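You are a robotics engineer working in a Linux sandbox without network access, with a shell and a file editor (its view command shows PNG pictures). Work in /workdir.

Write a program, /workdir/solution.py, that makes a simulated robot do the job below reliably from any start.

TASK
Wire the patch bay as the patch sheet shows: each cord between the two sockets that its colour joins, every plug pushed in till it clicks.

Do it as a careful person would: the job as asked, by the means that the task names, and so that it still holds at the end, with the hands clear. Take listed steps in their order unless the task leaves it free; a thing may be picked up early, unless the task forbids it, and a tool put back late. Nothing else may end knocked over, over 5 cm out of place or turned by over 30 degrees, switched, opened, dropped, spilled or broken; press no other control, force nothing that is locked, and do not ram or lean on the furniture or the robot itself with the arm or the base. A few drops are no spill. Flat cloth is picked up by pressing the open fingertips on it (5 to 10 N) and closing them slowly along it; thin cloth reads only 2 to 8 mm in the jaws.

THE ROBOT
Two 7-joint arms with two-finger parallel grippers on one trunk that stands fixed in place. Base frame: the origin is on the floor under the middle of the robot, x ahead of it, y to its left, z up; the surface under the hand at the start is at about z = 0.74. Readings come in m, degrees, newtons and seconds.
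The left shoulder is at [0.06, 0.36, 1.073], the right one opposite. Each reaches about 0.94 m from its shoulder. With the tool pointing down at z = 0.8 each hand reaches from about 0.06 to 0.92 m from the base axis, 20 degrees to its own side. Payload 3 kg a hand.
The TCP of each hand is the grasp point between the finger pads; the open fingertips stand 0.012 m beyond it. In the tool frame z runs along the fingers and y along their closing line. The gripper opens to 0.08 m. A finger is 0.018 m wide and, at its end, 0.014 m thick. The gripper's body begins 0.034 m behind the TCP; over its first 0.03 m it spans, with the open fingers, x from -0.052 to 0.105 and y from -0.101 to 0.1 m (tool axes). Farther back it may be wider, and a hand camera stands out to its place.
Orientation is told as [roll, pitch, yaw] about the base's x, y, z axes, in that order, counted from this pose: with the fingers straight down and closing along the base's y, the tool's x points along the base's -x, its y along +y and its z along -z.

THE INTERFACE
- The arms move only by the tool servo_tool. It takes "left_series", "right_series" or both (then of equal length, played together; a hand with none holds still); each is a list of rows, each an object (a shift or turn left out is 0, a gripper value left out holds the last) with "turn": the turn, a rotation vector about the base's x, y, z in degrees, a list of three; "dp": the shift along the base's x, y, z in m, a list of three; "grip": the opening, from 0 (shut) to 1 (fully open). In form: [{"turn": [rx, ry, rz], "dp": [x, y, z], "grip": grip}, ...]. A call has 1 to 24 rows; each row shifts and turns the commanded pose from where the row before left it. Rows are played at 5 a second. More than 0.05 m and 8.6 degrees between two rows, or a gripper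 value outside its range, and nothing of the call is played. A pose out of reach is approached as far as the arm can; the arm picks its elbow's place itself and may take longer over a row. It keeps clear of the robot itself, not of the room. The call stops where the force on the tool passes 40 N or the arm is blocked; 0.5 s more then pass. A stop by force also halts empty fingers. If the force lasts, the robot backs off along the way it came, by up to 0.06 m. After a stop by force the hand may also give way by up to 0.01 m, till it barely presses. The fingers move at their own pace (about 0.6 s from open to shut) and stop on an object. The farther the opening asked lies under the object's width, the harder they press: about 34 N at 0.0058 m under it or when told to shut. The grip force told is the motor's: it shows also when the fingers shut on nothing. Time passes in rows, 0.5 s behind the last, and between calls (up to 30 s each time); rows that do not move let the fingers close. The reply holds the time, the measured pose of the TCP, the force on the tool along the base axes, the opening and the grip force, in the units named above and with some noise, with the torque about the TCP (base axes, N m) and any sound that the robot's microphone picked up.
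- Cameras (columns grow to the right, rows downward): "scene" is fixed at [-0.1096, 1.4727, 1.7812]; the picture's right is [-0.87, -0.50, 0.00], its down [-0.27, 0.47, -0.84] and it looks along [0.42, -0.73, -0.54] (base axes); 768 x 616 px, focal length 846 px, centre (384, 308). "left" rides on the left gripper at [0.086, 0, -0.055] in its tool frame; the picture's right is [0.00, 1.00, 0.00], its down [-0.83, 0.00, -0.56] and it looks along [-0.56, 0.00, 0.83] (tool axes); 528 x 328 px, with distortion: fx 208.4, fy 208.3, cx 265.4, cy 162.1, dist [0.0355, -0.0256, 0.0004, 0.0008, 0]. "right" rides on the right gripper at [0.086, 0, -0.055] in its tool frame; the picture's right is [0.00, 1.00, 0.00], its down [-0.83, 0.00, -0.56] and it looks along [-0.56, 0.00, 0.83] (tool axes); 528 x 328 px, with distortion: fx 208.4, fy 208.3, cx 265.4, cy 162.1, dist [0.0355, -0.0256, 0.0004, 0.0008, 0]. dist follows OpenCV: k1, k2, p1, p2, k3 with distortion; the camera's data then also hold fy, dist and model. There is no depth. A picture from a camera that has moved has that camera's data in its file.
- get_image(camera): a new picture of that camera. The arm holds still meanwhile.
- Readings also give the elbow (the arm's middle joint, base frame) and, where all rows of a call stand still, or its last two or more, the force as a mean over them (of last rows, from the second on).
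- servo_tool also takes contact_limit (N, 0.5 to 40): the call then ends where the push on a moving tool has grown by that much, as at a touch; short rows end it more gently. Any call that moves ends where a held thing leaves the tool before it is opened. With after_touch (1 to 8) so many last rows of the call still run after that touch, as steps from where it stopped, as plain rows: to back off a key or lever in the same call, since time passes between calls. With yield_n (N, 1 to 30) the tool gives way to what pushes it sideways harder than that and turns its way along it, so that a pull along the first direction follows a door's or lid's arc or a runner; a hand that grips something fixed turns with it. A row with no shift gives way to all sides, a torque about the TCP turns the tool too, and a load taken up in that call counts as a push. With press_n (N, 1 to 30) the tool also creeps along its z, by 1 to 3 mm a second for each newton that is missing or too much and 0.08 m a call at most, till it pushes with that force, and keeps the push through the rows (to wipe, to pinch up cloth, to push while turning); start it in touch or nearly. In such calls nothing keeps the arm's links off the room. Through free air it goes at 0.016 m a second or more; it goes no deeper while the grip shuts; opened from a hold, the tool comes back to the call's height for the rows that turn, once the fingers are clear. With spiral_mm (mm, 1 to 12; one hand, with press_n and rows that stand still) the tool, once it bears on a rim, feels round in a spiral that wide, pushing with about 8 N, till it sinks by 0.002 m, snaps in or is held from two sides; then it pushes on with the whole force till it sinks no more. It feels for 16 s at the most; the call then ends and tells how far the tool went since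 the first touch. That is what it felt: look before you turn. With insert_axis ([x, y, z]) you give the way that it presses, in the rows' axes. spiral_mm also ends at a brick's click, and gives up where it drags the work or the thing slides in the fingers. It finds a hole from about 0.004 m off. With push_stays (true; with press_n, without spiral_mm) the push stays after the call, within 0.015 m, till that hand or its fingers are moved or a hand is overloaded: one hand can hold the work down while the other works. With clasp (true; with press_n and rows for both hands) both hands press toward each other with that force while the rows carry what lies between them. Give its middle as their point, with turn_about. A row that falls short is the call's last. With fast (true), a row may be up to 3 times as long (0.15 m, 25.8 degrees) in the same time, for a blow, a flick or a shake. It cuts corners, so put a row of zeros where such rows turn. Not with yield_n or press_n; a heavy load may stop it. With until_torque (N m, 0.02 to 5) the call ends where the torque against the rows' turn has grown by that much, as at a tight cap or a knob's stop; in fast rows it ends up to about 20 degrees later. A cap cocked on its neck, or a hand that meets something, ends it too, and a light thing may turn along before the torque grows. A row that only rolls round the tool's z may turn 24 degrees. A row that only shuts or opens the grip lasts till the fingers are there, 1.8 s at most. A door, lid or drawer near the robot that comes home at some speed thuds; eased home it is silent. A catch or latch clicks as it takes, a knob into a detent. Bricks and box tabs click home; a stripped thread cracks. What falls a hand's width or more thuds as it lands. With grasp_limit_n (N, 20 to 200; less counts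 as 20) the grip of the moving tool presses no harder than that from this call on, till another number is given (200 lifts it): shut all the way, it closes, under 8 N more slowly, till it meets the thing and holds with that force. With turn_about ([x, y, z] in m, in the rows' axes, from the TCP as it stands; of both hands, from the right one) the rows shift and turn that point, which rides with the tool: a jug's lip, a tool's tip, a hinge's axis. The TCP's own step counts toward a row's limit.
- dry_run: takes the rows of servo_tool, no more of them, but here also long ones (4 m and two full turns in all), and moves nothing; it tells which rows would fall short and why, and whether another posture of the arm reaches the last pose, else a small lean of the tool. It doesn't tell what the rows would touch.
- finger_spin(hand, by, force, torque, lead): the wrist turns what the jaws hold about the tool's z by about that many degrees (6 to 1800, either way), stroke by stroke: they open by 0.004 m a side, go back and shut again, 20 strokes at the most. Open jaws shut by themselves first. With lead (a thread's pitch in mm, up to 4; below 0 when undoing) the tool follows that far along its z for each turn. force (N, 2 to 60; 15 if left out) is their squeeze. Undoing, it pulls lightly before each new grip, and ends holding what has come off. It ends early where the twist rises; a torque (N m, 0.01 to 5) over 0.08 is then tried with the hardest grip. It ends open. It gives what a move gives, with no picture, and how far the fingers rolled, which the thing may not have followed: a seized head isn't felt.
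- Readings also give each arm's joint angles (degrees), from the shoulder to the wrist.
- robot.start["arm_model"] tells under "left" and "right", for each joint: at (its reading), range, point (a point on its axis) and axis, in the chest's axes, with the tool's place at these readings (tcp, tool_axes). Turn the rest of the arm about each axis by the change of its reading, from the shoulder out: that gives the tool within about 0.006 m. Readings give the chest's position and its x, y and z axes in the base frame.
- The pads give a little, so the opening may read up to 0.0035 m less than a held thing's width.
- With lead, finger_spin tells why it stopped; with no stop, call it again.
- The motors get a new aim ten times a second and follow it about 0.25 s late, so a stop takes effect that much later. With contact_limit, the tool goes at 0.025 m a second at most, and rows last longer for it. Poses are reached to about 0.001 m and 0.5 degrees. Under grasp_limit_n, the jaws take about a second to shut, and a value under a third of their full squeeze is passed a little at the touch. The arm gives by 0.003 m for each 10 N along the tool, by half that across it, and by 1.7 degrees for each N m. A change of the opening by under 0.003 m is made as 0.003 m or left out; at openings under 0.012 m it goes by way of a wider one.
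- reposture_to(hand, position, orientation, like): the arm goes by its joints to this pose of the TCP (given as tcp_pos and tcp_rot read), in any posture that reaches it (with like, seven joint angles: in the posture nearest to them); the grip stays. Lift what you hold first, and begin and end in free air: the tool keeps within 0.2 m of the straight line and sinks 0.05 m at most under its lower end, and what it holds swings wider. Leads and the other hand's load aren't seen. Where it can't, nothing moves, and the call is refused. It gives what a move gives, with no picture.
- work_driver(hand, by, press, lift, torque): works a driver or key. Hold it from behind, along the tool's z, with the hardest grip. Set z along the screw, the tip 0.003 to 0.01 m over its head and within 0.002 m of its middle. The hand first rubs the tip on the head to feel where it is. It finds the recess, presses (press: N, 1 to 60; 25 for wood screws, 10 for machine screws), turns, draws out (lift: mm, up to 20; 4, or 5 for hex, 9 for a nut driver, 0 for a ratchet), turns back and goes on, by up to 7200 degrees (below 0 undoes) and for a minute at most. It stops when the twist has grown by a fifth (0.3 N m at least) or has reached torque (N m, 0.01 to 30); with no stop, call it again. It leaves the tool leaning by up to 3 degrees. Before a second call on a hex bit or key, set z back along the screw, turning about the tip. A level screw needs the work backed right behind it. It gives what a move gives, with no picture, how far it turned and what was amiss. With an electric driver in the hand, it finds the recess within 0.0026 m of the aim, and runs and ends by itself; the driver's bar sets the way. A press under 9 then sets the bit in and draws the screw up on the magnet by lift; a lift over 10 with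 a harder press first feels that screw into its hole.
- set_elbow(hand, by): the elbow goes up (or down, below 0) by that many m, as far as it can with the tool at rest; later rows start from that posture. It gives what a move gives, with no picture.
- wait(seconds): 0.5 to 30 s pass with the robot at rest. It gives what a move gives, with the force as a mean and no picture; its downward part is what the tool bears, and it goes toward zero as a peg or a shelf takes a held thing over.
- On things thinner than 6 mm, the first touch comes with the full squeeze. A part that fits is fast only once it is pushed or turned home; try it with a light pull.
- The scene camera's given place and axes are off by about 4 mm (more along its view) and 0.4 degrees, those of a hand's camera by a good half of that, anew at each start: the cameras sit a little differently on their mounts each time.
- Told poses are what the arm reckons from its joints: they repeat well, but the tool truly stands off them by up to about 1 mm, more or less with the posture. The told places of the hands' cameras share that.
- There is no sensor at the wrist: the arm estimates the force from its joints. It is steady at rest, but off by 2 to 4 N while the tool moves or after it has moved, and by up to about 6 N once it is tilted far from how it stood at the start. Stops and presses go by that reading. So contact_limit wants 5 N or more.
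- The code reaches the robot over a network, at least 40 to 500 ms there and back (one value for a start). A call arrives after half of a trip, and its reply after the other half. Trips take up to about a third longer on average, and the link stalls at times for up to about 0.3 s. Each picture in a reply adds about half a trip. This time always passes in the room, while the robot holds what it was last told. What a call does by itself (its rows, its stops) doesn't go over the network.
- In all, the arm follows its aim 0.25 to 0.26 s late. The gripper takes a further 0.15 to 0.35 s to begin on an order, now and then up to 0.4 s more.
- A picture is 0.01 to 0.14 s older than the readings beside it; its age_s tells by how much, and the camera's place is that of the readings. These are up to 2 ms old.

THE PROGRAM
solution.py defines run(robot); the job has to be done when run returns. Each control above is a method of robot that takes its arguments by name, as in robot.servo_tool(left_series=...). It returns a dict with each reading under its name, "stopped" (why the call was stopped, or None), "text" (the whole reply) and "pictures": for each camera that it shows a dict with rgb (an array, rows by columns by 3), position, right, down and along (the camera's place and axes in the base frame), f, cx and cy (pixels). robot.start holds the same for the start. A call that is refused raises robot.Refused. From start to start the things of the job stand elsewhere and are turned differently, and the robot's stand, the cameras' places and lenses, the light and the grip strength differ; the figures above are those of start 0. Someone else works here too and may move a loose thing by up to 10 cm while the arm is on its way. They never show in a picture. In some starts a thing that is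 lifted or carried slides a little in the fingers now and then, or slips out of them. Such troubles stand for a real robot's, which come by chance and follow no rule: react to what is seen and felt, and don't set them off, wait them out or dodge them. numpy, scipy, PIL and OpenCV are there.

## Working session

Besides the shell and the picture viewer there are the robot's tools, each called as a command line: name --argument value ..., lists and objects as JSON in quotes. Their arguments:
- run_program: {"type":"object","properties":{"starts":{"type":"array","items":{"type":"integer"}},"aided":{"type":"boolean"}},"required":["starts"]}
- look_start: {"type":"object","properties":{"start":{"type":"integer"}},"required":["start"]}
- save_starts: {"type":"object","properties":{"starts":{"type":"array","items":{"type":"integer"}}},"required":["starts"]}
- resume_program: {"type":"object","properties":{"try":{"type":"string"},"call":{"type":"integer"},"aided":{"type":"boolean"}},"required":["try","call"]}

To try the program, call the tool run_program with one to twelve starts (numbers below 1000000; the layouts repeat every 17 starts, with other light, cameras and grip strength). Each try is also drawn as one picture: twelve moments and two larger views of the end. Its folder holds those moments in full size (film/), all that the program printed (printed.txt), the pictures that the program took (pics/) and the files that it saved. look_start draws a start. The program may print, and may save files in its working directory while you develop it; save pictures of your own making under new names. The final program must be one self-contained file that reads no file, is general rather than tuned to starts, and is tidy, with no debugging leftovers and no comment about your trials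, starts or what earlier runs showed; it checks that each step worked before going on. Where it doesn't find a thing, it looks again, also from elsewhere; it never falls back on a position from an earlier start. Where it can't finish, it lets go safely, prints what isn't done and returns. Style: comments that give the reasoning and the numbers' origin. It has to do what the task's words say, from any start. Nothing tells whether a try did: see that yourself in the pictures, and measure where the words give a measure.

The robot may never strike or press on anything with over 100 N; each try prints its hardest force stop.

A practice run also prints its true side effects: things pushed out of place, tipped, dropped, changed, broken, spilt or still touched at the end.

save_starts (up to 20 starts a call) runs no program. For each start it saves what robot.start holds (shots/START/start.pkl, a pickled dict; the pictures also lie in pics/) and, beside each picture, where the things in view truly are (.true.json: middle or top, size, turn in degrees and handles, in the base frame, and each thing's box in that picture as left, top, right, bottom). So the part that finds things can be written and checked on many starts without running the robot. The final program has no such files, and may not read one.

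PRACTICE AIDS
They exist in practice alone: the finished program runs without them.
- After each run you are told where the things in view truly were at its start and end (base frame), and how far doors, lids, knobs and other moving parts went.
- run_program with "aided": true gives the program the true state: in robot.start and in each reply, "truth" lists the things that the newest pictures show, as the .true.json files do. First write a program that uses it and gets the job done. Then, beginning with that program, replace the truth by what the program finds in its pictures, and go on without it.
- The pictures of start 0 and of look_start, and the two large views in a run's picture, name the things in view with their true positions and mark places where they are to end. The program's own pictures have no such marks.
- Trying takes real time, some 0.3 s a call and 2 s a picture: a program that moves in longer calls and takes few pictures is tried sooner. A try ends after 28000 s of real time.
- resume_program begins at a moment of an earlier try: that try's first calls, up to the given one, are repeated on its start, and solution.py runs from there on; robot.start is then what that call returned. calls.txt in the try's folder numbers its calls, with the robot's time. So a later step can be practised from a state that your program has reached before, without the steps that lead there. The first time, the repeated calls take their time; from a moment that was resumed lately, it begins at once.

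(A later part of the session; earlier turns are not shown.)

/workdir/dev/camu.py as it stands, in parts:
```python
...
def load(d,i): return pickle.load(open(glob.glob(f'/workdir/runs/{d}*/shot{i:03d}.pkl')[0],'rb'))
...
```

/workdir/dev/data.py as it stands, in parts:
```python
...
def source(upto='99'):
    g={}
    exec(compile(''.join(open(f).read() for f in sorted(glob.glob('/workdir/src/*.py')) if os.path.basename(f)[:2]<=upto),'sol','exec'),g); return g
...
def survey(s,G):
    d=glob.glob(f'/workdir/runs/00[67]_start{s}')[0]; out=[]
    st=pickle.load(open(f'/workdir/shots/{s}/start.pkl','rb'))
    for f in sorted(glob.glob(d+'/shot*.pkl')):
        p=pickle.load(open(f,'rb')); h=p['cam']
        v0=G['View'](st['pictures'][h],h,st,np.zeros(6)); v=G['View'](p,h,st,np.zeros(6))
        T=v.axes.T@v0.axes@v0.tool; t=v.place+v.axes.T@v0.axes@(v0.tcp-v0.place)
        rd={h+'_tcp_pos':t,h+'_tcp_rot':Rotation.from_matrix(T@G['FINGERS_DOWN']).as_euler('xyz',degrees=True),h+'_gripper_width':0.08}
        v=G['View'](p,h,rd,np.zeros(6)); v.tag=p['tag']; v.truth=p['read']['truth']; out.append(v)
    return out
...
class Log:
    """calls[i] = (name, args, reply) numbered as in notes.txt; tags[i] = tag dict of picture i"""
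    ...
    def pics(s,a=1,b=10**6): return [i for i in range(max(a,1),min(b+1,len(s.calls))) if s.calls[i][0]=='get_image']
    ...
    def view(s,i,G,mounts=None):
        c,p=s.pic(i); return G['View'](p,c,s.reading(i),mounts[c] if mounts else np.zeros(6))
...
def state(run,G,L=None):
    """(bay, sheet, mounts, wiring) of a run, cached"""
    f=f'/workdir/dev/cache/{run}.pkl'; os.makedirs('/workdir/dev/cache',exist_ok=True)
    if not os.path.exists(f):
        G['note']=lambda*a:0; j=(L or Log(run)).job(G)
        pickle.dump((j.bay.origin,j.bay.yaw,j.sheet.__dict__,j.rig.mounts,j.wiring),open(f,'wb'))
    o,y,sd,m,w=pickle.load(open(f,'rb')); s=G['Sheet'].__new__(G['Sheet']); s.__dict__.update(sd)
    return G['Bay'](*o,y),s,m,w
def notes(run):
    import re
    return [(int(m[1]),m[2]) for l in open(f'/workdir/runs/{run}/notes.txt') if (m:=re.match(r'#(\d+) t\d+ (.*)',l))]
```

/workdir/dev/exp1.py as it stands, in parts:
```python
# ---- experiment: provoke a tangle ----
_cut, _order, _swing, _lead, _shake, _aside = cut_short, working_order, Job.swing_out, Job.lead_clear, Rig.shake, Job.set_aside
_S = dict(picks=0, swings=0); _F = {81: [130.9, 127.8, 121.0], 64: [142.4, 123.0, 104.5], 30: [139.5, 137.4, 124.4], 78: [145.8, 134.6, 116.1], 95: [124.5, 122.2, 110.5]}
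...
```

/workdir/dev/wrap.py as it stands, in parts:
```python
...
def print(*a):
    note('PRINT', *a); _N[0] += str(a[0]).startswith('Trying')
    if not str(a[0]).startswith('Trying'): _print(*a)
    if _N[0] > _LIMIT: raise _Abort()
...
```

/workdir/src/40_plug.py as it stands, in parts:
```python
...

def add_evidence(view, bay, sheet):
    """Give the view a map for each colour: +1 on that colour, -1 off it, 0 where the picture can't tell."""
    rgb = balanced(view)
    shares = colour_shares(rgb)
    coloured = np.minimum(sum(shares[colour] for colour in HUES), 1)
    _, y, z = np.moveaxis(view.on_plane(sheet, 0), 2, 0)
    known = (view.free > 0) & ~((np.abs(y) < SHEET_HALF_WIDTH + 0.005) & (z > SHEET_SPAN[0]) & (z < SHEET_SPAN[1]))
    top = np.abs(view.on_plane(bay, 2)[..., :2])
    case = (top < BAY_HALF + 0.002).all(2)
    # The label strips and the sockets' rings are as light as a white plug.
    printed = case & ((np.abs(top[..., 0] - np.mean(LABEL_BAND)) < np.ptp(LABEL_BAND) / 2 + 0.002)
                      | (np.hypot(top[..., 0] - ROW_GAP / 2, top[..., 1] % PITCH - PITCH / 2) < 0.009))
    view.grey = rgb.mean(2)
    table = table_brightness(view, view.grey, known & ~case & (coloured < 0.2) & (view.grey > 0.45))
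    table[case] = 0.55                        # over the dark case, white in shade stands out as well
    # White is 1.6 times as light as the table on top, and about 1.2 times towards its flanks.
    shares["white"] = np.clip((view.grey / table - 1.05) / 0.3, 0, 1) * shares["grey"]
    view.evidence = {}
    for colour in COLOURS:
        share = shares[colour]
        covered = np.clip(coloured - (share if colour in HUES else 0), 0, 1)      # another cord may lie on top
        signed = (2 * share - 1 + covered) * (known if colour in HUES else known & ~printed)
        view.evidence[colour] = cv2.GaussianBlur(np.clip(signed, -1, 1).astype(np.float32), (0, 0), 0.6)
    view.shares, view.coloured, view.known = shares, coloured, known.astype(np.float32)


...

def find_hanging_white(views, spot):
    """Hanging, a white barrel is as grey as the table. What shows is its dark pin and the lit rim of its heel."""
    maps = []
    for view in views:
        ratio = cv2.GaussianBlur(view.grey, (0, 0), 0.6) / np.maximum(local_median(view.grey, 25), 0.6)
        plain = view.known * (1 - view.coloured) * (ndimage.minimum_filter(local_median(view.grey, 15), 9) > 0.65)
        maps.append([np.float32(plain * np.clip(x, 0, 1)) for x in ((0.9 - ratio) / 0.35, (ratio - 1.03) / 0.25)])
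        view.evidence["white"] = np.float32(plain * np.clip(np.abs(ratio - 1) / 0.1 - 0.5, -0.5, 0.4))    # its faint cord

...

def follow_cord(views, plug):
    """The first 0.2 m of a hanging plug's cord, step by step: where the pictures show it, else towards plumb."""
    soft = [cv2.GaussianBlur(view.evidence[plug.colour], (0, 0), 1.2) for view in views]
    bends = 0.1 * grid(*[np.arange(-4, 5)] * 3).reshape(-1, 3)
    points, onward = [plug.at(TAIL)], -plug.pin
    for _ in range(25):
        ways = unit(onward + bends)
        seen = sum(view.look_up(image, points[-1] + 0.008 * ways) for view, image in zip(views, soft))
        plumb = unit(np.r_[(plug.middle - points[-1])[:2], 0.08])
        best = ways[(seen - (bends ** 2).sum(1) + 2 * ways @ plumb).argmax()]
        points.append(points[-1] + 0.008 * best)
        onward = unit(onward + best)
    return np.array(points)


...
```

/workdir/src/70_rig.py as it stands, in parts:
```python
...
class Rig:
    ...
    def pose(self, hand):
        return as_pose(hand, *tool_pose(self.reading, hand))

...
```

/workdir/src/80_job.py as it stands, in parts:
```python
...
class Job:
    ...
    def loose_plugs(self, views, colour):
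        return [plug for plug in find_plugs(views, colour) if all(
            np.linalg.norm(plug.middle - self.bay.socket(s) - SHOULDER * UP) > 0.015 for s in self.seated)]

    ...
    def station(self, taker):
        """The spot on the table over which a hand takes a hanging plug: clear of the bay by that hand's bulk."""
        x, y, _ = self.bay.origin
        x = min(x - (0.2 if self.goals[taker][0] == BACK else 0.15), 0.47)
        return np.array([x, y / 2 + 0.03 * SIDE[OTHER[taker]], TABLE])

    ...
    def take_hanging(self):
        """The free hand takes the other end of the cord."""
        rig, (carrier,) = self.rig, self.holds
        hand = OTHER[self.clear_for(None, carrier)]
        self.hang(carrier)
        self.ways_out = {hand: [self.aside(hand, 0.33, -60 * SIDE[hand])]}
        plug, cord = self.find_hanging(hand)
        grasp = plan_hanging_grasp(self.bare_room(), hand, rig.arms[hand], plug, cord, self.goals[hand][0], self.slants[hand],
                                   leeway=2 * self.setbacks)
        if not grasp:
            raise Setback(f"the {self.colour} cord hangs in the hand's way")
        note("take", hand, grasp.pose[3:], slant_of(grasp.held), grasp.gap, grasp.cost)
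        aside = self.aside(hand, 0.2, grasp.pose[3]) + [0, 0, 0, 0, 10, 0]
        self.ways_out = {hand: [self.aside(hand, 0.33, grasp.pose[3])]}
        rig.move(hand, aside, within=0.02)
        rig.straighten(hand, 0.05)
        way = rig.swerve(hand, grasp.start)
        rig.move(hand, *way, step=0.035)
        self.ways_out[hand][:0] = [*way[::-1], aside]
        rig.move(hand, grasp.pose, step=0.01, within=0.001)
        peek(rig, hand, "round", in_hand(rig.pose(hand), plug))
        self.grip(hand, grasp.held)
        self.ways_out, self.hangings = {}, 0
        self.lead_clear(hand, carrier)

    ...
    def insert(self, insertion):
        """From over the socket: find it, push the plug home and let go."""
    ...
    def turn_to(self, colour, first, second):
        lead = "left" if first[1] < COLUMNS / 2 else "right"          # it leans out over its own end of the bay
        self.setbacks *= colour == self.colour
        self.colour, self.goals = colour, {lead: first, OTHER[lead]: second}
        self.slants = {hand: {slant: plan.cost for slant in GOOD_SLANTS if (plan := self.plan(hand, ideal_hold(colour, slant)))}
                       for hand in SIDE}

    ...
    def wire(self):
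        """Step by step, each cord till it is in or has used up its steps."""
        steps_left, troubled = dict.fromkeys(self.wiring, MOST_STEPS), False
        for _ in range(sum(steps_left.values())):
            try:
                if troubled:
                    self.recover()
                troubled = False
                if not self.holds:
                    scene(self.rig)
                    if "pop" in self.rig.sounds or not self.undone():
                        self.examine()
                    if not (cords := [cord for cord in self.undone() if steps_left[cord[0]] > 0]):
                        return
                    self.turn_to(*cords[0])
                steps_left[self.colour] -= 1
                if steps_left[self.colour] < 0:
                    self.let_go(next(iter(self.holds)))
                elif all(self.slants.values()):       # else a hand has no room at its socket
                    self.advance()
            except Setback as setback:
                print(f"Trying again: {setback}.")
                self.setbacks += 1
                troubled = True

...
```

View /workdir/v/m.png

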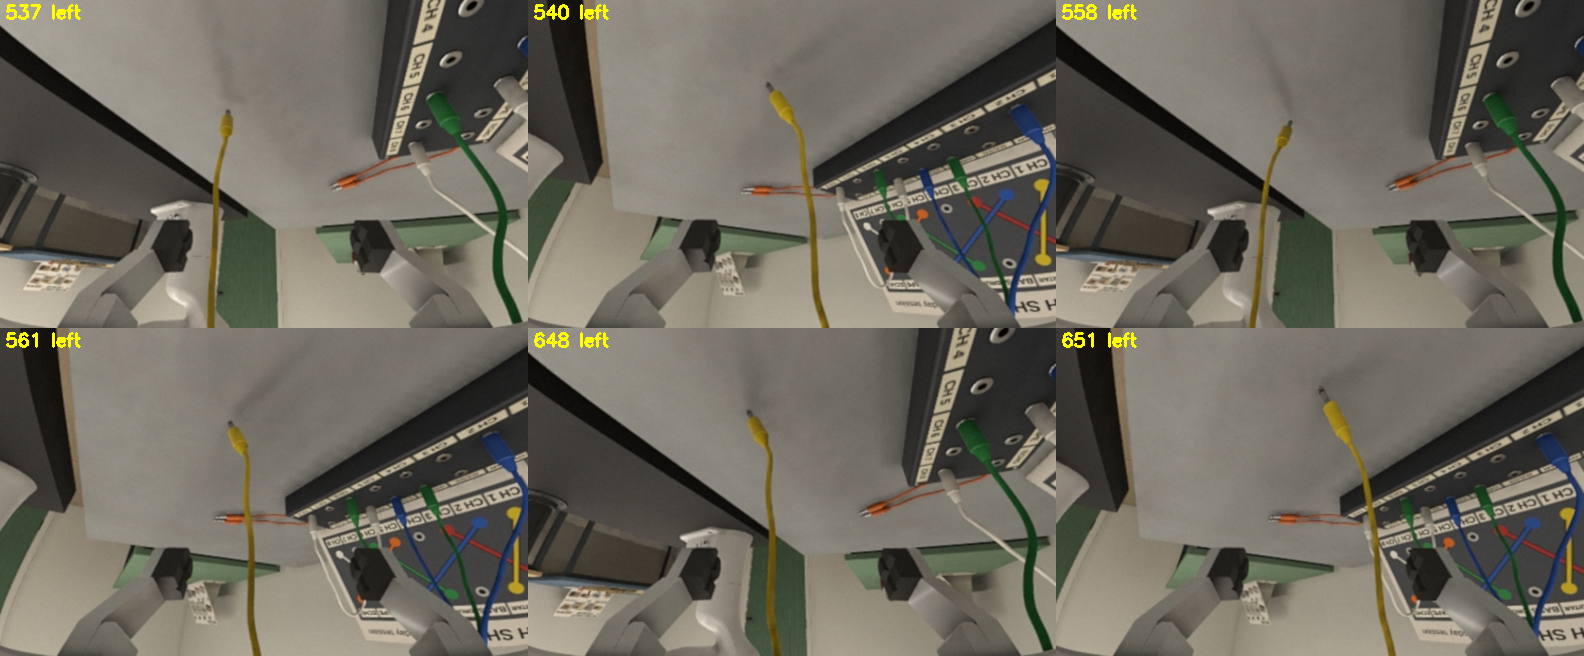

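```bash
cd /workdir && cat > dev/htest.py <<'E'
# htest.py : replay hanging cases; cache (plug, cord, hand, row, slants, seated)
from data import *
import re
G=source(); G['note']=lambda*a:0
out=[]
for run in sys.argv[1:]:
    L=Log(run); bay,sheet,mounts,wiring=state(run,G,L); N=notes(run); order=G['working_order'](wiring)
    colour=None; done=[]; sb=0
    for k,(i,t) in enumerate(N):
        if t.startswith('pick '):
            c=t.split()[1]
            if c!=colour: sb=0
            colour=c
        if 'Trying again' in t: sb+=1
        if t.startswith('take ') or "in the hand's way" in t:
            P=L.pics(1,i)[-4:]; views=[L.view(j,G,mounts) for j in P]; hand=views[0].hand
            for v in views: G['add_evidence'](v,bay,sheet)
            j=G['Job'].__new__(G['Job']); j.bay,j.sheet,j.wiring=bay,sheet,wiring; j.setbacks=0; j.colour=None
            class R: pass
            j.rig=R(); j.rig.arms={h:G['Arm'](L.calls[0][2],h) for h in G['SIDE']}
            n=[c[0] for c in order].index(colour); j.seated={s:c[0] for c in order[:n] for s in c[1:]}
            j.turn_to(*order[n]); spot=j.station(hand)+.07*G['UP']; V=[views[1],views[3]]
            pl=[G['find_hanging_white'](V,spot)] if colour=='white' else j.loose_plugs(V,colour)
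            pl=[p for p in pl if p.score>.45 and np.linalg.norm(p.middle-spot)<.12]
            if not pl: continue
            out.append(dict(run=run,i=i,ok=t.startswith('take '),hand=hand,row=j.goals[hand][0],slants=j.slants[hand],seated=j.seated,colour=colour,middle=pl[0].middle,pin=pl[0].pin,cord=G['follow_cord'](V,pl[0]),sb=sb-("way" in t),start={k:v for k,v in L.calls[0][2].items() if k!='pictures'}))
pickle.dump(out,open(f'/workdir/dev/cache/hang_{sys.argv[1]}.pkl','wb')); print(len(out))
E
export OMP_NUM_THREADS=1; (python dev/htest.py 028_start104 028_start103 028_start116 028_start118 028_start109 028_start105 & python dev/htest.py 028_start106 028_start111 028_start112 028_start115 028_start129 028_start132; wait)
cat > dev/htest2.py <<'E'
from data import *
G=source(); G['note']=lambda*a:0
C=sum([pickle.load(open(f,'rb')) for f in sorted(glob.glob('/workdir/dev/cache/hang_*.pkl'))],[])
for c in C:
    if c['ok'] and '-a' not in sys.argv: continue
    bay,sheet,_,_=state(c['run'],G); room=G['Room'](bay,sheet,c['seated']); arm=G['Arm'](c['start'],c['hand']); plug=G['Plug'](c['colour'],c['middle'],c['pin'])
    g=G['plan_hanging_grasp'](room,c['hand'],arm,plug,c['cord'],c['row'],c['slants'],2*c['sb'])
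    s=G['SIDE'][c['hand']]
    print(c['run'][4:],c['i'],c['ok'],c['colour'],c['hand'],c['row'],'sb',c['sb'],list(c['slants']),'tilt %.0f'%G['angle_between'](plug.pin,[0,0,-1]),'az %.0f'%(s*G['heading'](plug.pin)),'z %.3f'%plug.middle[2], g and (np.round(g.pose[3:]),round(G['slant_of'](g.held)),round(g.gap,3),round(g.cost,1)))
E
python dev/htest2.py -a
```

```text
47
60
start104 57 True green right 1 sb 0 [-58, -66, -74] tilt 3 az -43 z 0.797 (array([156.,  75.,  -9.]), -74, np.float32(0.02), np.float64(2.1))
start104 180 True blue right 0 sb 1 [-58, -66] tilt 3 az -160 z 0.798 (array([-79.,  59.,  -4.]), -58, np.float32(0.014), np.float64(4.6))
start104 252 True white right 0 sb 0 [-58, -66] tilt 3 az -104 z 0.800 (array([-75.,  69.,   0.]), -66, np.float32(0.018), np.float64(3.0))
start104 346 True yellow left 0 sb 0 [-58, -66] tilt 2 az -128 z 0.799 (array([93., 68.,  4.]), -66, np.float32(0.017), np.float64(3.6))
start104 512 True yellow left 0 sb 3 [-58, -66] tilt 4 az 120 z 0.798 (array([90., 54., 18.]), -58, np.float32(0.018), np.float64(4.9))
start104 542 False yellow left 0 sb 4 [-58, -66] tilt 25 az -128 z 0.793 None
start104 563 False yellow left 0 sb 5 [-58, -66] tilt 24 az -105 z 0.793 None
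start104 584 False yellow left 0 sb 6 [-58, -66] tilt 25 az -143 z 0.792 None
start104 605 False yellow left 0 sb 7 [-58, -66] tilt 25 az -120 z 0.792 None
start104 653 False yellow left 0 sb 8 [-58, -66] tilt 25 az -171 z 0.787 None
start104 674 False yellow left 0 sb 9 [-58, -66] tilt 25 az -149 z 0.788 None
start104 695 False yellow left 0 sb 10 [-58, -66] tilt 25 az -126 z 0.788 None
start104 716 False yellow left 0 sb 11 [-58, -66] tilt 25 az -162 z 0.787 None
start103 55 True green right 1 sb 0 [-58, -66, -74] tilt 3 az -97 z 0.803 (array([156.,  73.,  -9.]), -74, np.float32(0.03), np.float64(2.0))
start103 124 False blue right 0 sb 0 [-58, -66] tilt 37 az 94 z 0.829 None
start103 146 False blue right 0 sb 1 [-58, -66] tilt 35 az 57 z 0.825 None
start103 166 True blue right 0 sb 2 [-58, -66] tilt 33 az 78 z 0.827 (array([-49.,  42., -41.]), -66, np.float32(0.026), np.float64(9.4))
start103 198 True blue left 1 sb 2 [-58, -66, -74] tilt 21 az 93 z 0.820 (array([-162.,   75.,  -12.]), -66, np.float32(0.025), np.float64(4.2))
start103 229 True blue left 1 sb 3 [-58, -66, -74] tilt 15 az 48 z 0.819 (array([-167.,   78.,   -2.]), -66, np.float32(0.025), np.float64(2.7))
start103 316 True white right 0 sb 0 [-58, -66] tilt 3 az -86 z 0.801 (array([-72.,  69.,   3.]), -66, np.float32(0.016), np.float64(3.3))
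start103 405 True yellow left 0 sb 0 [-58, -66] tilt 3 az 172 z 0.801 (array([81., 66.,  6.]), -66, np.float32(0.015), np.float64(2.8))
start103 488 True red right 1 sb 0 [-58, -66, -74] tilt 3 az -3 z 0.799 (array([161.,  77.,  -4.]), -74, np.float32(0.02), np.float64(2.1))
start103 516 True red right 1 sb 1 [-58, -66, -74] tilt 4 az 30 z 0.793 (array([169.,  78.,   5.]), -74, np.float32(0.023), np.float64(2.1))
start103 598 True orange left 1 sb 0 [-58, -66, -74] tilt 1 az -80 z 0.801 (array([-160.,   74.,    5.]), -74, np.float32(0.031), np.float64(2.6))
start116 56 True green right 1 sb 0 [-58, -66, -74] tilt 2 az -100 z 0.798 (array([159.,  73.,  -6.]), -74, np.float32(0.031), np.float64(2.1))
start116 114 False green left 0 sb 4 [-58, -66] tilt 15 az 173 z 0.807 None
start116 135 False green left 0 sb 5 [-58, -66] tilt 15 az -165 z 0.807 None
start116 156 True green left 0 sb 6 [-58, -66] tilt 15 az 159 z 0.806 (array([96., 54., 25.]), -58, np.float32(0.022), np.float64(4.2))
start116 224 True blue left 1 sb 0 [-58, -66, -74] tilt 14 az 123 z 0.813 (array([-169.,   72.,  -19.]), -74, np.float32(0.027), np.float64(3.0))
start116 252 False blue right 0 sb 0 [-58, -66] tilt 33 az 133 z 0.819 None
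start116 273 True blue right 0 sb 1 [-58, -66] tilt 30 az 96 z 0.817 (array([-71.,  41., -32.]), -66, np.float32(0.018), np.float64(7.4))
start116 355 True white right 0 sb 0 [-58, -66] tilt 4 az -104 z 0.801 (array([-75.,  70.,   0.]), -66, np.float32(0.019), np.float64(2.2))
start116 428 True yellow left 0 sb 0 [-58, -66] tilt 3 az -173 z 0.799 (array([81., 67.,  7.]), -66, np.float32(0.017), np.float64(2.7))
start116 499 True red right 1 sb 0 [-58, -66, -74] tilt 2 az -25 z 0.799 (array([161.,  75.,  -4.]), -74, np.float32(0.019), np.float64(3.0))
start116 566 True orange left 1 sb 0 [-58, -66, -74] tilt 4 az 2 z 0.798 (array([-160.,   78.,    5.]), -74, np.float32(0.021), np.float64(2.2))
start118 54 True green left 0 sb 0 [-58, -66] tilt 12 az -57 z 0.801 (array([95., 76.,  6.]), -66, np.float32(0.023), np.float64(2.8))
start118 137 False blue right 0 sb 0 [-58, -66] tilt 37 az 31 z 0.822 None
start118 158 True blue right 0 sb 1 [-58, -66] tilt 34 az -3 z 0.819 (array([-54.,  62.,  40.]), -66, np.float32(0.016), np.float64(7.5))
start118 190 True blue left 1 sb 1 [-58, -66, -74] tilt 21 az -126 z 0.811 (array([-137.,   54.,   14.]), -74, np.float32(0.018), np.float64(2.9))
start118 262 True white right 0 sb 0 [-58, -66] tilt 2 az -76 z 0.800 (array([-72.,  68.,   3.]), -66, np.float32(0.017), np.float64(3.1))
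start118 344 True yellow left 0 sb 0 [-58, -66] tilt 3 az -98 z 0.798 (array([91., 69.,  1.]), -66, np.float32(0.019), np.float64(3.2))
start118 427 True red right 1 sb 0 [-58, -66, -74] tilt 1 az -126 z 0.798 (array([162.,  73.,  -3.]), -74, np.float32(0.03), np.float64(2.2))
start118 496 True orange left 1 sb 0 [-58, -66, -74] tilt 3 az -3 z 0.797 (array([-161.,   77.,    4.]), -74, np.float32(0.019), np.float64(2.4))
start109 54 True green right 1 sb 0 [-58, -66, -74] tilt 3 az -139 z 0.808 (array([161.,  71.,  -4.]), -74, np.float32(0.027), np.float64(1.8))
start109 83 True green left 0 sb 0 [-58, -66] tilt 12 az 140 z 0.802 (array([94., 59., 21.]), -66, np.float32(0.018), np.float64(2.6))
start109 152 True blue left 1 sb 0 [-58, -66, -74] tilt 2 az -95 z 0.798 (array([-158.,   73.,    7.]), -74, np.float32(0.031), np.float64(2.3))
start109 229 True white right 0 sb 0 [-58, -66] tilt 2 az -94 z 0.797 (array([-74.,  68.,   1.]), -66, np.float32(0.015), np.float64(3.8))
start109 319 True yellow left 0 sb 0 [-58, -66, -74] tilt 9 az 83 z 0.803 (array([90., 56., 16.]), -66, np.float32(0.021), np.float64(2.9))
start109 373 True yellow left 0 sb 2 [-58, -66, -74] tilt 8 az 117 z 0.795 (array([84., 60., 11.]), -66, np.float32(0.022), np.float64(2.6))
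start109 497 True red right 1 sb 2 [-58, -66, -74] tilt 1 az -67 z 0.802 (array([161.,  74.,  -4.]), -74, np.float32(0.031), np.float64(2.0))
start109 526 True red left 0 sb 2 [-58, -66, -74] tilt 18 az 119 z 0.802 (array([92., 52., 20.]), -66, np.float32(0.023), np.float64(1.6))
start109 594 True orange left 1 sb 0 [-58, -66, -74] tilt 1 az -86 z 0.801 (array([-161.,   74.,    5.]), -74, np.float32(0.031), np.float64(2.5))
start105 51 True green right 1 sb 0 [-58, -66, -74] tilt 27 az 168 z 0.814 (array([182.,  46., -12.]), -74, np.float32(0.018), np.float64(4.6))
start105 80 True green left 0 sb 0 [-58, -66] tilt 13 az -71 z 0.827 (array([52., 75., -8.]), -66, np.float32(0.027), np.float64(2.3))
start105 187 True green right 1 sb 1 [-58, -66, -74] tilt 27 az -106 z 0.819 (array([123.,  50., -30.]), -74, np.float32(0.019), np.float64(3.8))
start105 260 True blue right 0 sb 0 [-58, -66] tilt 13 az -6 z 0.804 (array([-93.,  70.,  12.]), -66, np.float32(0.022), np.float64(4.3))
start105 363 True white right 0 sb 0 [-58, -66] tilt 3 az -81 z 0.799 (array([-72.,  69.,   3.]), -66, np.float32(0.017), np.float64(2.7))
start105 431 True yellow left 0 sb 0 [-58, -66] tilt 2 az -135 z 0.801 (array([78., 68.,  3.]), -66, np.float32(0.018), np.float64(2.6))
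start105 501 True red right 1 sb 0 [-58, -66, -74] tilt 3 az -91 z 0.798 (array([142.,  72.,  -9.]), -74, np.float32(0.03), np.float64(2.5))
start105 559 True orange left 1 sb 0 [-58, -66, -74] tilt 4 az -9 z 0.801 (array([-158.,   77.,    7.]), -74, np.float32(0.019), np.float64(2.3))
start106 56 True green right 1 sb 0 [-58, -66, -74] tilt 6 az -125 z 0.807 (array([167.,  70., -14.]), -74, np.float32(0.019), np.float64(3.4))
start106 84 True green left 0 sb 0 [-58, -66] tilt 17 az 155 z 0.814 (array([98., 51., 28.]), -58, np.float32(0.022), np.float64(3.5))
start106 146 True blue right 0 sb 0 [-58, -66] tilt 12 az -57 z 0.803 (array([-95.,  76.,  -6.]), -66, np.float32(0.022), np.float64(3.0))
start106 223 True white right 0 sb 0 [-58, -66] tilt 3 az -82 z 0.800 (array([-72.,  69.,   4.]), -66, np.float32(0.015), np.float64(3.6))
start106 253 True white right 0 sb 1 [-58, -66] tilt 3 az -118 z 0.802 (array([-90.,  60., -17.]), -58, np.float32(0.023), np.float64(5.1))
start106 320 True yellow left 0 sb 0 [-58, -66] tilt 3 az 162 z 0.799 (array([81., 66.,  7.]), -66, np.float32(0.014), np.float64(3.4))
start106 388 True red right 1 sb 0 [-58, -66, -74] tilt 2 az -26 z 0.799 (array([176.,  76.,  -4.]), -74, np.float32(0.018), np.float64(2.6))
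start106 461 True orange left 1 sb 0 [-58, -66, -74] tilt 3 az -0 z 0.797 (array([-162.,   77.,    3.]), -74, np.float32(0.019), np.float64(2.3))
start111 60 True green left 0 sb 0 [-58, -66] tilt 3 az 171 z 0.796 (array([97., 65.,  7.]), -66, np.float32(0.018), np.float64(3.4))
start111 140 True blue left 1 sb 0 [-58, -66, -74] tilt 15 az 42 z 0.796 (array([-191.,   77.,  -10.]), -66, np.float32(0.027), np.float64(3.4))
start111 188 True blue right 0 sb 1 [-58, -66] tilt 14 az 104 z 0.797 (array([-85.,  54., -11.]), -66, np.float32(0.022), np.float64(2.3))
start111 290 True white right 0 sb 1 [-58, -66] tilt 3 az 145 z 0.798 (array([-95.,  64.,  -5.]), -66, np.float32(0.018), np.float64(3.3))
start111 374 True yellow left 0 sb 0 [-58, -66] tilt 4 az 153 z 0.798 (array([83., 65.,  9.]), -66, np.float32(0.018), np.float64(3.2))
start111 455 True red right 1 sb 0 [-58, -66, -74] tilt 3 az 105 z 0.809 (array([175.,  74.,  10.]), -74, np.float32(0.031), np.float64(2.4))
start111 481 True red left 0 sb 0 [-58, -66, -74] tilt 13 az 134 z 0.803 (array([93., 58., 20.]), -66, np.float32(0.02), np.float64(1.6))
start111 546 True orange left 1 sb 0 [-58, -66, -74] tilt 1 az -113 z 0.799 (array([-161.,   73.,    4.]), -74, np.float32(0.031), np.float64(2.1))
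start112 53 True green left 0 sb 0 [-58, -66] tilt 16 az -44 z 0.802 (array([ 56.,  73., -20.]), -66, np.float32(0.022), np.float64(3.0))
start112 132 True blue left 1 sb 0 [-58, -66, -74] tilt 4 az -67 z 0.802 (array([-153.,   74.,   13.]), -74, np.float32(0.017), np.float64(2.6))
start112 159 True blue right 0 sb 0 [-58, -66] tilt 12 az 130 z 0.809 (array([-92.,  58., -19.]), -66, np.float32(0.019), np.float64(3.0))
start112 229 True white right 0 sb 0 [-58, -66] tilt 3 az -88 z 0.798 (array([-90.,  69.,   0.]), -66, np.float32(0.014), np.float64(4.6))
start112 320 True yellow left 0 sb 0 [-58, -66] tilt 3 az 173 z 0.799 (array([81., 66.,  7.]), -66, np.float32(0.015), np.float64(3.0))
start112 351 True yellow left 0 sb 1 [-58, -66] tilt 6 az -129 z 0.799 (array([82., 72.,  8.]), -66, np.float32(0.027), np.float64(3.7))
start112 384 True yellow left 0 sb 2 [-58, -66] tilt 6 az -106 z 0.798 (array([95., 72.,  6.]), -66, np.float32(0.027), np.float64(2.4))
start112 452 True red right 1 sb 0 [-58, -66, -74] tilt 3 az -8 z 0.798 (array([159.,  77.,  -6.]), -74, np.float32(0.019), np.float64(2.4))
start112 516 True orange left 1 sb 0 [-58, -66, -74] tilt 2 az -12 z 0.809 (array([-178.,   76.,    2.]), -74, np.float32(0.018), np.float64(2.6))
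start115 55 True green left 0 sb 0 [-58, -66] tilt 20 az 16 z 0.817 (array([ 96.,  65., -10.]), -66, np.float32(0.01), np.float64(10.2))
start115 146 True blue right 0 sb 0 [-58, -66] tilt 4 az 35 z 0.803 (array([-73.,  62., -14.]), -66, np.float32(0.017), np.float64(3.5))
start115 174 True blue left 1 sb 0 [-58, -66, -74] tilt 11 az -99 z 0.806 (array([-146.,   60.,   21.]), -66, np.float32(0.019), np.float64(3.4))
start115 244 True white right 0 sb 0 [-58, -66] tilt 3 az -74 z 0.799 (array([-72.,  68.,   4.]), -66, np.float32(0.017), np.float64(3.1))
start115 316 True yellow left 0 sb 0 [-58, -66] tilt 3 az 180 z 0.798 (array([96., 66.,  6.]), -66, np.float32(0.016), np.float64(3.6))
start115 383 True red right 1 sb 0 [-58, -66, -74] tilt 2 az -36 z 0.799 (array([175.,  76.,  -5.]), -74, np.float32(0.019), np.float64(2.5))
start115 441 True orange left 1 sb 0 [-58, -66, -74] tilt 2 az -85 z 0.798 (array([-159.,   74.,    7.]), -74, np.float32(0.031), np.float64(2.8))
start129 53 True green left 0 sb 0 [-58, -66] tilt 16 az -55 z 0.803 (array([82., 79., -7.]), -66, np.float32(0.028), np.float64(3.1))
start129 136 True blue left 1 sb 0 [-58, -66, -74] tilt 4 az -74 z 0.805 (array([-152.,   74.,   13.]), -74, np.float32(0.017), np.float64(2.6))
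start129 163 True blue right 0 sb 0 [-58, -66] tilt 13 az 128 z 0.806 (array([-92.,  56., -20.]), -66, np.float32(0.02), np.float64(3.2))
start129 246 True white right 0 sb 0 [-58, -66] tilt 3 az -91 z 0.799 (array([-90.,  69.,  -0.]), -66, np.float32(0.017), np.float64(3.3))
start129 322 True yellow left 0 sb 0 [-58, -66] tilt 2 az -131 z 0.799 (array([94., 68.,  4.]), -66, np.float32(0.017), np.float64(3.4))
start129 389 True red right 1 sb 0 [-58, -66, -74] tilt 2 az -112 z 0.796 (array([160.,  73.,  -5.]), -74, np.float32(0.031), np.float64(2.4))
start129 449 True orange left 1 sb 0 [-58, -66, -74] tilt 2 az -114 z 0.798 (array([-161.,   73.,    5.]), -74, np.float32(0.031), np.float64(2.2))
start132 54 True green left 0 sb 0 [-58, -66] tilt 21 az 18 z 0.817 (array([ 95.,  65., -11.]), -66, np.float32(0.009), np.float64(10.9))
start132 139 True blue right 0 sb 0 [-58, -66] tilt 3 az 27 z 0.804 (array([-72.,  63., -13.]), -66, np.float32(0.015), np.float64(4.1))
start132 166 True blue left 1 sb 0 [-58, -66, -74] tilt 11 az -111 z 0.808 (array([-135.,   64.,   16.]), -74, np.float32(0.017), np.float64(3.5))
start132 239 True white right 0 sb 0 [-58, -66] tilt 4 az -83 z 0.801 (array([-71.,  69.,   4.]), -66, np.float32(0.016), np.float64(3.3))
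start132 315 True yellow left 0 sb 0 [-58, -66] tilt 3 az 153 z 0.796 (array([96., 64.,  7.]), -66, np.float32(0.017), np.float64(4.0))
start132 347 True yellow left 0 sb 1 [-58, -66] tilt 3 az 156 z 0.797 (array([81., 65.,  6.]), -66, np.float32(0.017), np.float64(3.1))
start132 433 True red right 1 sb 0 [-58, -66, -74] tilt 2 az -36 z 0.800 (array([175.,  76.,  -6.]), -74, np.float32(0.018), np.float64(2.4))
start132 494 True orange left 1 sb 0 [-58, -66, -74] tilt 1 az -133 z 0.795 (array([-162.,   73.,    3.]), -74, np.float32(0.031), np.float64(2.7))
```

```bash
cd /workdir && cat > dev/htest3.py <<'E'
from data import *
G=source(); G['note']=lambda*a:0
C=sum([pickle.load(open(f,'rb')) for f in sorted(glob.glob('/workdir/dev/cache/hang_*.pkl'))],[])
print(' '*46,' '.join('%4d'%a for a in range(-180,180,20)))
for c in C:
    if c['ok'] and G['angle_between'](c['pin'],[0,0,-1])<19: continue
    bay,sheet,_,_=state(c['run'],G); room=G['Room'](bay,sheet,c['seated']); arm=G['Arm'](c['start'],c['hand']); s=G['SIDE'][c['hand']]
    row=[]
    for az in range(-180,180,20):
        R=G['turn']([0,0,1],s*az-G['heading'](c['pin'])); top=c['cord'][-1]*[1,1,0]
        mid=c['middle']; plug=G['Plug'](c['colour'],mid,R@c['pin'])
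        g=G['plan_hanging_grasp'](room,c['hand'],arm,plug,(c['cord']-mid)@R.T+mid,c['row'],c['slants'],2*c['sb'])
        row.append('%4.0f'%g.cost if g else '   .')
    print('%-9s %3d %-5s %-5s r%d tilt %2.0f az %4.0f z%.3f'%(c['run'][4:],c['i'],c['ok'],c['hand'],c['row'],G['angle_between'](c['pin'],[0,0,-1]),s*G['heading'](c['pin']),c['middle'][2]),' '.join(row))
E
OMP_NUM_THREADS=1 python dev/htest3.py
```

```text
                                               -180 -160 -140 -120 -100  -80  -60  -40  -20    0   20   40   60   80  100  120  140  160
start104  542 False left  r0 tilt 25 az -128 z0.793    .    .    .    .    .    .   11    5    5    5    5    5    6    5    4    4    5    .
start104  563 False left  r0 tilt 24 az -105 z0.793    .    .    .    .    .    .   11    5    5    5    5    5    6    5    4    4    5    .
start104  584 False left  r0 tilt 25 az -143 z0.792    .    .    .    .    .    .   11    5    5    5    5    5    6    5    4    4    6    .
start104  605 False left  r0 tilt 25 az -120 z0.792    .    .    .    .    .    .   11    5    5    5    5    5    5    5    4    4    5    .
start104  653 False left  r0 tilt 25 az -171 z0.787    .    .    .    .    .    .    .    6    5    5    5    5    5    6    4    4    6    .
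start104  674 False left  r0 tilt 25 az -149 z0.788    .    .    .    .    .    .    .    5    5    5    5    5    5    5    4    4    6    .
start104  695 False left  r0 tilt 25 az -126 z0.788    .    .    .    .    .    .   11    5    5    5    5    5    5    5    4    4    6    .
start104  716 False left  r0 tilt 25 az -162 z0.787    .    .    .    .    .    .    .    5    5    5    5    5    5    5    5    4    6    .
start103  124 False right r0 tilt 37 az   94 z0.829    .    .    .    .    .    .    .    .    9   11    .    .    .    .   11   12    .    .
start103  146 False right r0 tilt 35 az   57 z0.825    .    .    .    .    .    .   10    9    8   10    .    .    .   10    9    .    8    .
start103  166 True  right r0 tilt 33 az   78 z0.827    .    .    .    .    .    6    7    7    7   10    .    .    .   10    9    6    8    .
start103  198 True  left  r1 tilt 21 az   93 z0.820    4    3    3    3    3    4    5    6    4    3    3    3    4    4    4    5    6    4
start116  114 False left  r0 tilt 15 az  173 z0.807    .    .    .    .    3    3    3    3    4    4    4    3    3    2    2    2    3    4
start116  135 False left  r0 tilt 15 az -165 z0.807    .    .    .    .    3    3    3    3    4    4    4    3    3    2    2    3    3    4
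start116  252 False right r0 tilt 33 az  133 z0.819    .    .    .    .    .    .    .    7    7    9   17    .    .    8   11    9    .    .
start116  273 True  right r0 tilt 30 az   96 z0.817    .    .    .    .    .    .    7    6    7    8   16    .    7    7    8    5    .    .
start118  137 False right r0 tilt 37 az   31 z0.822    .    .    .    .    .    .    .    .    9   10    .    .    .    .   13    .    .    .
start118  158 True  right r0 tilt 34 az   -3 z0.819    .    .    .    .    .    .    .    7    7    9   13    .    .    9   11    8    .    .
start118  190 True  left  r1 tilt 21 az -126 z0.811    4    3    3    3    3    4    5    6    5    4    4    3    4    4    4    4    8    4
start105   51 True  right r1 tilt 27 az  168 z0.814    4    3    3    3    4    5    6    7   10    .    .    5    5    5    6    6    7    5
start105  187 True  right r1 tilt 27 az -106 z0.819    5    4    3    4    4    6    7    9    8    5    5    5    5    5    5    6    8    7
start115   55 True  left  r0 tilt 20 az   16 z0.817    .    .    .    4    3    3    3    4    4    6   13    8    5    3    3    3    4    5
start132   54 True  left  r0 tilt 21 az   18 z0.817    .    .    .    4    3    3    4    4    5    6   13    8    5    4    3    3    4    5
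```

```bash
cd /workdir && sed -n '/#427 /,/#467 /p' runs/028_start118/notes.txt | cut -c1-170; echo; sed -n '/#80 /,/#187 /p' runs/028_start105/notes.txt | cut -c1-150; echo; sed -n '/#319 /,/#352 /p' runs/028_start109/notes.txt | cut -c1-190
```

```text
#427 t1135 hanging (([-6.5 6.1 -11.3], [-0.0073 0.0201 -0.9998], 0.81))
#427 t1135 hanging (([-6.5 6.2 -11.5], [-0.0143 0.0195 -0.9997], 0.81))
#427 t1135 take right [161.9 73.1 -3.2] -74 0.0311 2.22
#433 t1147 grip 0.0131
#439 t1188 plan red (0, 0) left 75 -73.9 False 0.467
#443 t1194 peck [-1.2 -0.4000 -17.0] 1 [-1.0 0.0000 0.0000]
#444 t1198 push 0 -0.0017 (1.1, -3.5, 7.4) stopped in row 19 (left hand): the force on the tool changed by as much as was asked; the commanded pose now lies on the row's 
#451 t1228 plan red (1, 2) right 188 -74 False 2.01
#455 t1234 peck [-0.2000 -0.9000 -13.4] 1 [0.0000 -0.5000 0.0000]
#456 t1235 ease [-0.1000 -0.4000 -16.5]
#459 t1246 grip 0.0154
#461 t1248   stop/sound stopped in row 7 (right hand): the force on the tool passed its limit at 40 N (the readings are from after the stop); the commanded pose is now th
#461 t1248 push 0 0.0107 (-0.6, 0.6, 0.8) stopped in row 7 (right hand): the force on the tool passed its limit at 40 N (the readings are from after the stop); the comman
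#464 t1253 grip 0.0133
#466 t1258   stop/sound None snap
#466 t1258 push 1 8.61e-05 (-2.6, -2.5, 29.2) None snap
#475 t1286 pick orange (0.784, 0.772) [0.4488 -0.3142 0.7470] right [205.9 -24.0 0.0000] -66 0.028 0.188 None False 0 False
#478 t1296 close 0.706 [1.0 1.2 -0.0001] 0.768
#481 t1302 grip 0.0131
#496 t1334 hanging (([7.6 -0.4991 -12.7], [0.0503 -0.0030 -0.9987], 0.742))
#496 t1334 hanging (([7.6 -0.4816 -12.6], [0.0516 -0.0030 -0.9987], 0.741))
#496 t1334 take left [-161.1 76.7 4.0] -74 0.0186 2.41
#502 t1347 grip 0.0131
#509 t1389 plan orange (0, 7) right -67.5 -66 False 0.293
#514 t1396 peck [-0.8000 1.2 -17.2] 1 [-0.5000 0.5000 0.0000]
#515 t1400 push 0 -0.000657 (3.2, 1.5, 1.7) stopped in row 19 (right hand): the force on the tool changed by as much as was asked; the commanded pose now lies on the row'
#521 t1429 plan orange (1, 4) left -188 -74 False 2.14
#527 t1437 peck [-0.6000 0.1000 -18.0] 1 [-0.5000 0.0000 0.0000]
#528 t1441 push 0 -0.00231 (4.4, -3.7, 5.1) stopped in row 19 (left hand): the force on the tool changed by as much as was asked; the commanded pose now lies on the row's
#545 t1482 examine False () ()
#547 t1486 PRINT All cords are wired.
#547 t1486 real 3448 s

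#80 t166 hanging (([-44.3 19.2 16.9], [0.0737 -0.2201 -0.9727], 0.759))
#80 t166 hanging (([-44.3 19.1 17.0], [0.0746 -0.2212 -0.9724], 0.757))
#80 t166 take left [51.7 74.7 -8.2] -66 0.0265 2.27
#85 t177 grip 0.0133
#92 t217 plan green (0, 3) left 75 -66 True 2.04
#96 t222 peck [0.1000 -0.2000 -16.5] 1 [0.0000 0.0000 0.0000]
#99 t228 grip 0.0135
#101 t233 push 0 -0.00135 (1.3, 0.2, 2.9) stopped in row 19 (left hand): the force on the tool changed by as much as was asked; the commanded pose now
#108 t260 plan green (1, 5) right 165 -74 False 1.75
#112 t263 peck [-0.3000 -0.0000 3.2] 0.037 [2.0 0.0000 3.5]
#115 t267 peck [1.7 0.1000 0.0000] 0.663 [1.5 0.0000 4.0]
#117 t270 peck [1.6 0.3000 -0.3000] 0.54 [1.5 0.0000 4.0]
#119 t274 peck [1.5 0.2000 -0.2000] 0.313 [1.5 0.0000 4.0]
#121 t277 peck [1.4 0.1000 -0.4000] 0.177 [1.5 0.0000 4.0]
#123 t281 peck [1.5 0.1000 -0.1000] 0.0829 [-2.5 0.0000 0.0000]
#125 t284 peck [-3.1 -0.6000 2.2] 1.69e-29 [-9.0 0.0000 2.5]
#129 t288 peck [-9.2 0.2000 2.4] 3.17e-12 [-9.0 -2.0 2.5]
#133 t293 peck [-9.4 -1.7 2.3] 2.12e-12 [-9.0 3.0 2.5]
#135 t296 peck [-9.2 3.0 2.2] 1.29e-10 [-11.0 0.5000 2.5]
#137 t299 peck [-11.0 0.4000 1.9] 1.24e-09 [-9.5 1.0 2.5]
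#139 t302 peck [-9.7 1.5 1.9] 5.01e-10 [-11.0 -1.0 2.5]
#142 t306 peck [-11.8 -1.4 1.5] 8.61e-09 [-8.5 -3.0 2.0]
#146 t311 peck [-8.9 -3.3 -1.6] 0.892 [-9.0 -3.0 2.0]
#150 t316 peck [-10.1 -3.8 -2.2] 0.99 [-9.5 -3.0 2.0]
#151 t318   stop/sound stopped in row 6 (right hand): the force on the tool changed by as much as was asked; the commanded pose now lies on the row's 
#151 t318 ease [-8.4 -3.3 -2.4]
#152 t335 press 10 None [0.0026 0.0056 -0.0172 4.7 -0.3000 0.8000] None
#155 t340 grip 0
#156 t340 PRINT Trying again: the right hand missed the green plug.
#169 t370 grip 0.0135
#171 t374   stop/sound None pop
#187 t417 hanging (([35.1 -4.2 9.1], [-0.1213 0.4428 -0.8883], 0.666))

#319 t732 hanging (([6.9 -24.5 -6.7], [0.0223 0.1554 -0.9876], 0.807))
#319 t732 hanging (([6.6 -23.4 -6.5], [0.0209 0.1598 -0.9869], 0.827))
#319 t732 take left [89.9 55.7 16.2] -66 0.0204 2.89
#325 t744 grip 0.0134
#329 t762   stop/sound stopped in row 10 (right hand): the force on the tool changed by as much as was asked; the commanded pose now lies on the row's line, as far along as the tool got None
#329 t762 short right [0.3930 -0.0621 1.1 185.2 17.5 -0.1000] [0.3995 -0.0757 1.1 180.0 20.0 0.0000] [47.1 -24.8 -2.2 145.9 -16.6 46.4 -130.0]
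#329 t762 PRINT Trying again: the right hand did not arrive (stopped in row 10 (right hand): the force on the tool changed by as much as was asked; the commanded pose now lies on the row's l
#330 t766   stop/sound stopped in row 5 (right hand): the force on the tool changed by as much as was asked; the commanded pose now lies on the row's line, as far along as the tool got None
#330 t766 short right [0.3966 -0.0616 1.0 183.4 19.7 -0.5000] [0.3995 -0.0757 0.9300 180.0 20.0 0.0000] [43.7 -17.9 -0.3000 152.2 -23.3 32.1 -121.8]
#335 t797   stop/sound None thud
#352 t842 hanging (([-26.3 10.1 -26.5], [-0.0923 0.1159 -0.9890], 0.508))
```

```bash
cd /workdir && cat > dev/pushes.py <<'E'
import glob,re,collections
st=collections.Counter(); ex=collections.defaultdict(list)
for f in sorted(glob.glob('/workdir/runs/02[1348]_*/notes.txt')):
    T=open(f).read(); run=f.split('/')[-2]
    for blk in re.split(r'\n(?=#\d+ t\d+ plan )',T)[1:]:
        blk=re.split(r'\n#\d+ t\d+ (?:pick |hanging|examine)',blk)[0]
        h=blk.split('\n')[0]; n=len(re.findall(r' push \d',blk))+len(re.findall('press 30',blk)); pk=len(re.findall(' peck ',blk))
        regrip='True' in h; ok='snap' in blk or True
        grips=len(re.findall(r' grip ',blk))
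        k=('regrip' if regrip else 'plain','searched' if pk>1 or ' ease ' in blk and 0 else 'direct','pushes %d'%min(n,4)); st[k]+=1
        if n>=3: ex[k].append(run+' '+h[:50])
for k in sorted(st): print(k,st[k]); [print('     ',e) for e in ex[k]]
E
python dev/pushes.py
```

```text
('plain', 'direct', 'pushes 1') 254
('plain', 'direct', 'pushes 2') 7
('plain', 'direct', 'pushes 3') 1
      028_start103 #612 t1713 plan orange (0, 7) right -75 -66 False 
('plain', 'direct', 'pushes 4') 4
      021_start42 #472 t1307 plan orange (1, 4) left -188 -74 False 
      021_start44 #226 t579 plan white (1, 7) left -165 -65.9 False 
      021_start44 #315 t796 plan white (1, 7) left -165 -66 False 0.
      021_start49 #163 t406 plan blue (0, 4) right -60 -58 False 1.4
('plain', 'searched', 'pushes 0') 1
('plain', 'searched', 'pushes 1') 91
('plain', 'searched', 'pushes 2') 7
('plain', 'searched', 'pushes 4') 2
      021_start49 #219 t565 plan blue (0, 4) right -60 -58 False 1.4
      024_start92 #152 t420 plan blue (0, 4) right -67.5 -58 False 1
('regrip', 'direct', 'pushes 0') 1
('regrip', 'direct', 'pushes 1') 94
('regrip', 'direct', 'pushes 2') 8
('regrip', 'direct', 'pushes 3') 6
      021_start45 #182 t506 plan white (0, 5) right -82.5 -66 True 2
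      021_start50 #275 t776 plan white (0, 5) right -67.5 -66 True 2
      023_start63 #275 t656 plan yellow (0, 1) left 75 -66 True 2.06
      023_start66 #303 t714 plan white (0, 5) right -67.5 -66 True 2
      028_start109 #241 t572 plan white (0, 5) right -67.5 -66 True 2
      028_start112 #241 t580 plan white (0, 5) right -67.5 -66 True 2
('regrip', 'searched', 'pushes 1') 46
('regrip', 'searched', 'pushes 2') 3
('regrip', 'searched', 'pushes 3') 1
      028_start104 #358 t862 plan yellow (0, 1) left 75 -66 True 2.08
('regrip', 'searched', 'pushes 4') 1
      028_start105 #272 t649 plan blue (0, 4) right -67.5 -66 True 2.
```

```bash
cd /workdir && python - <<'E'
import sys; sys.path.insert(0,'dev')
from data import *
G=source()
try: print(G['sample'](np.zeros((10,10),np.float32),np.zeros((0,5,2))).shape)
except Exception as e: print('ERR',str(e)[:150])
n=h=0
for r in ['028_start103','028_start112','028_start105','028_start109','028_start106']:
    L=Log(r)
    for c in L.calls:
        if c[0]=='get_image':
            n+=1
            if c[2].get('heard'): h+=1; print(r,c[2]['heard'])
print(n,h,list(L.calls[3][2].keys()))
E
grep -n "Job\.\|G\[" dev/fake.py | head -40
```

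```text
ERR OpenCV(4.12.0) /io/opencv/modules/imgproc/src/imgwarp.cpp:1703: error: (-215:Assertion failed) !_map1.empty() in function 'remap'

735 0 ['stopped', 'time', 'left_tcp_pos', 'left_tcp_rot', 'left_wrist_force', 'left_moment', 'left_gripper_width', 'left_finger_force', 'left_joint angles', 'left_elbow', 'right_tcp_pos', 'right_tcp_rot', 'right_wrist_force', 'right_moment', 'right_gripper_width', 'right_finger_force', 'right_joint angles', 'right_elbow', "right joints allow a turn about the tool's z of", 'chest position', 'chest axes', 'pictures']
126:    init=Job.__init__
128:    Job.__init__=mine; t=time.time()
129:    try: G['run'](F)
130:    finally: Job.__init__=init
```

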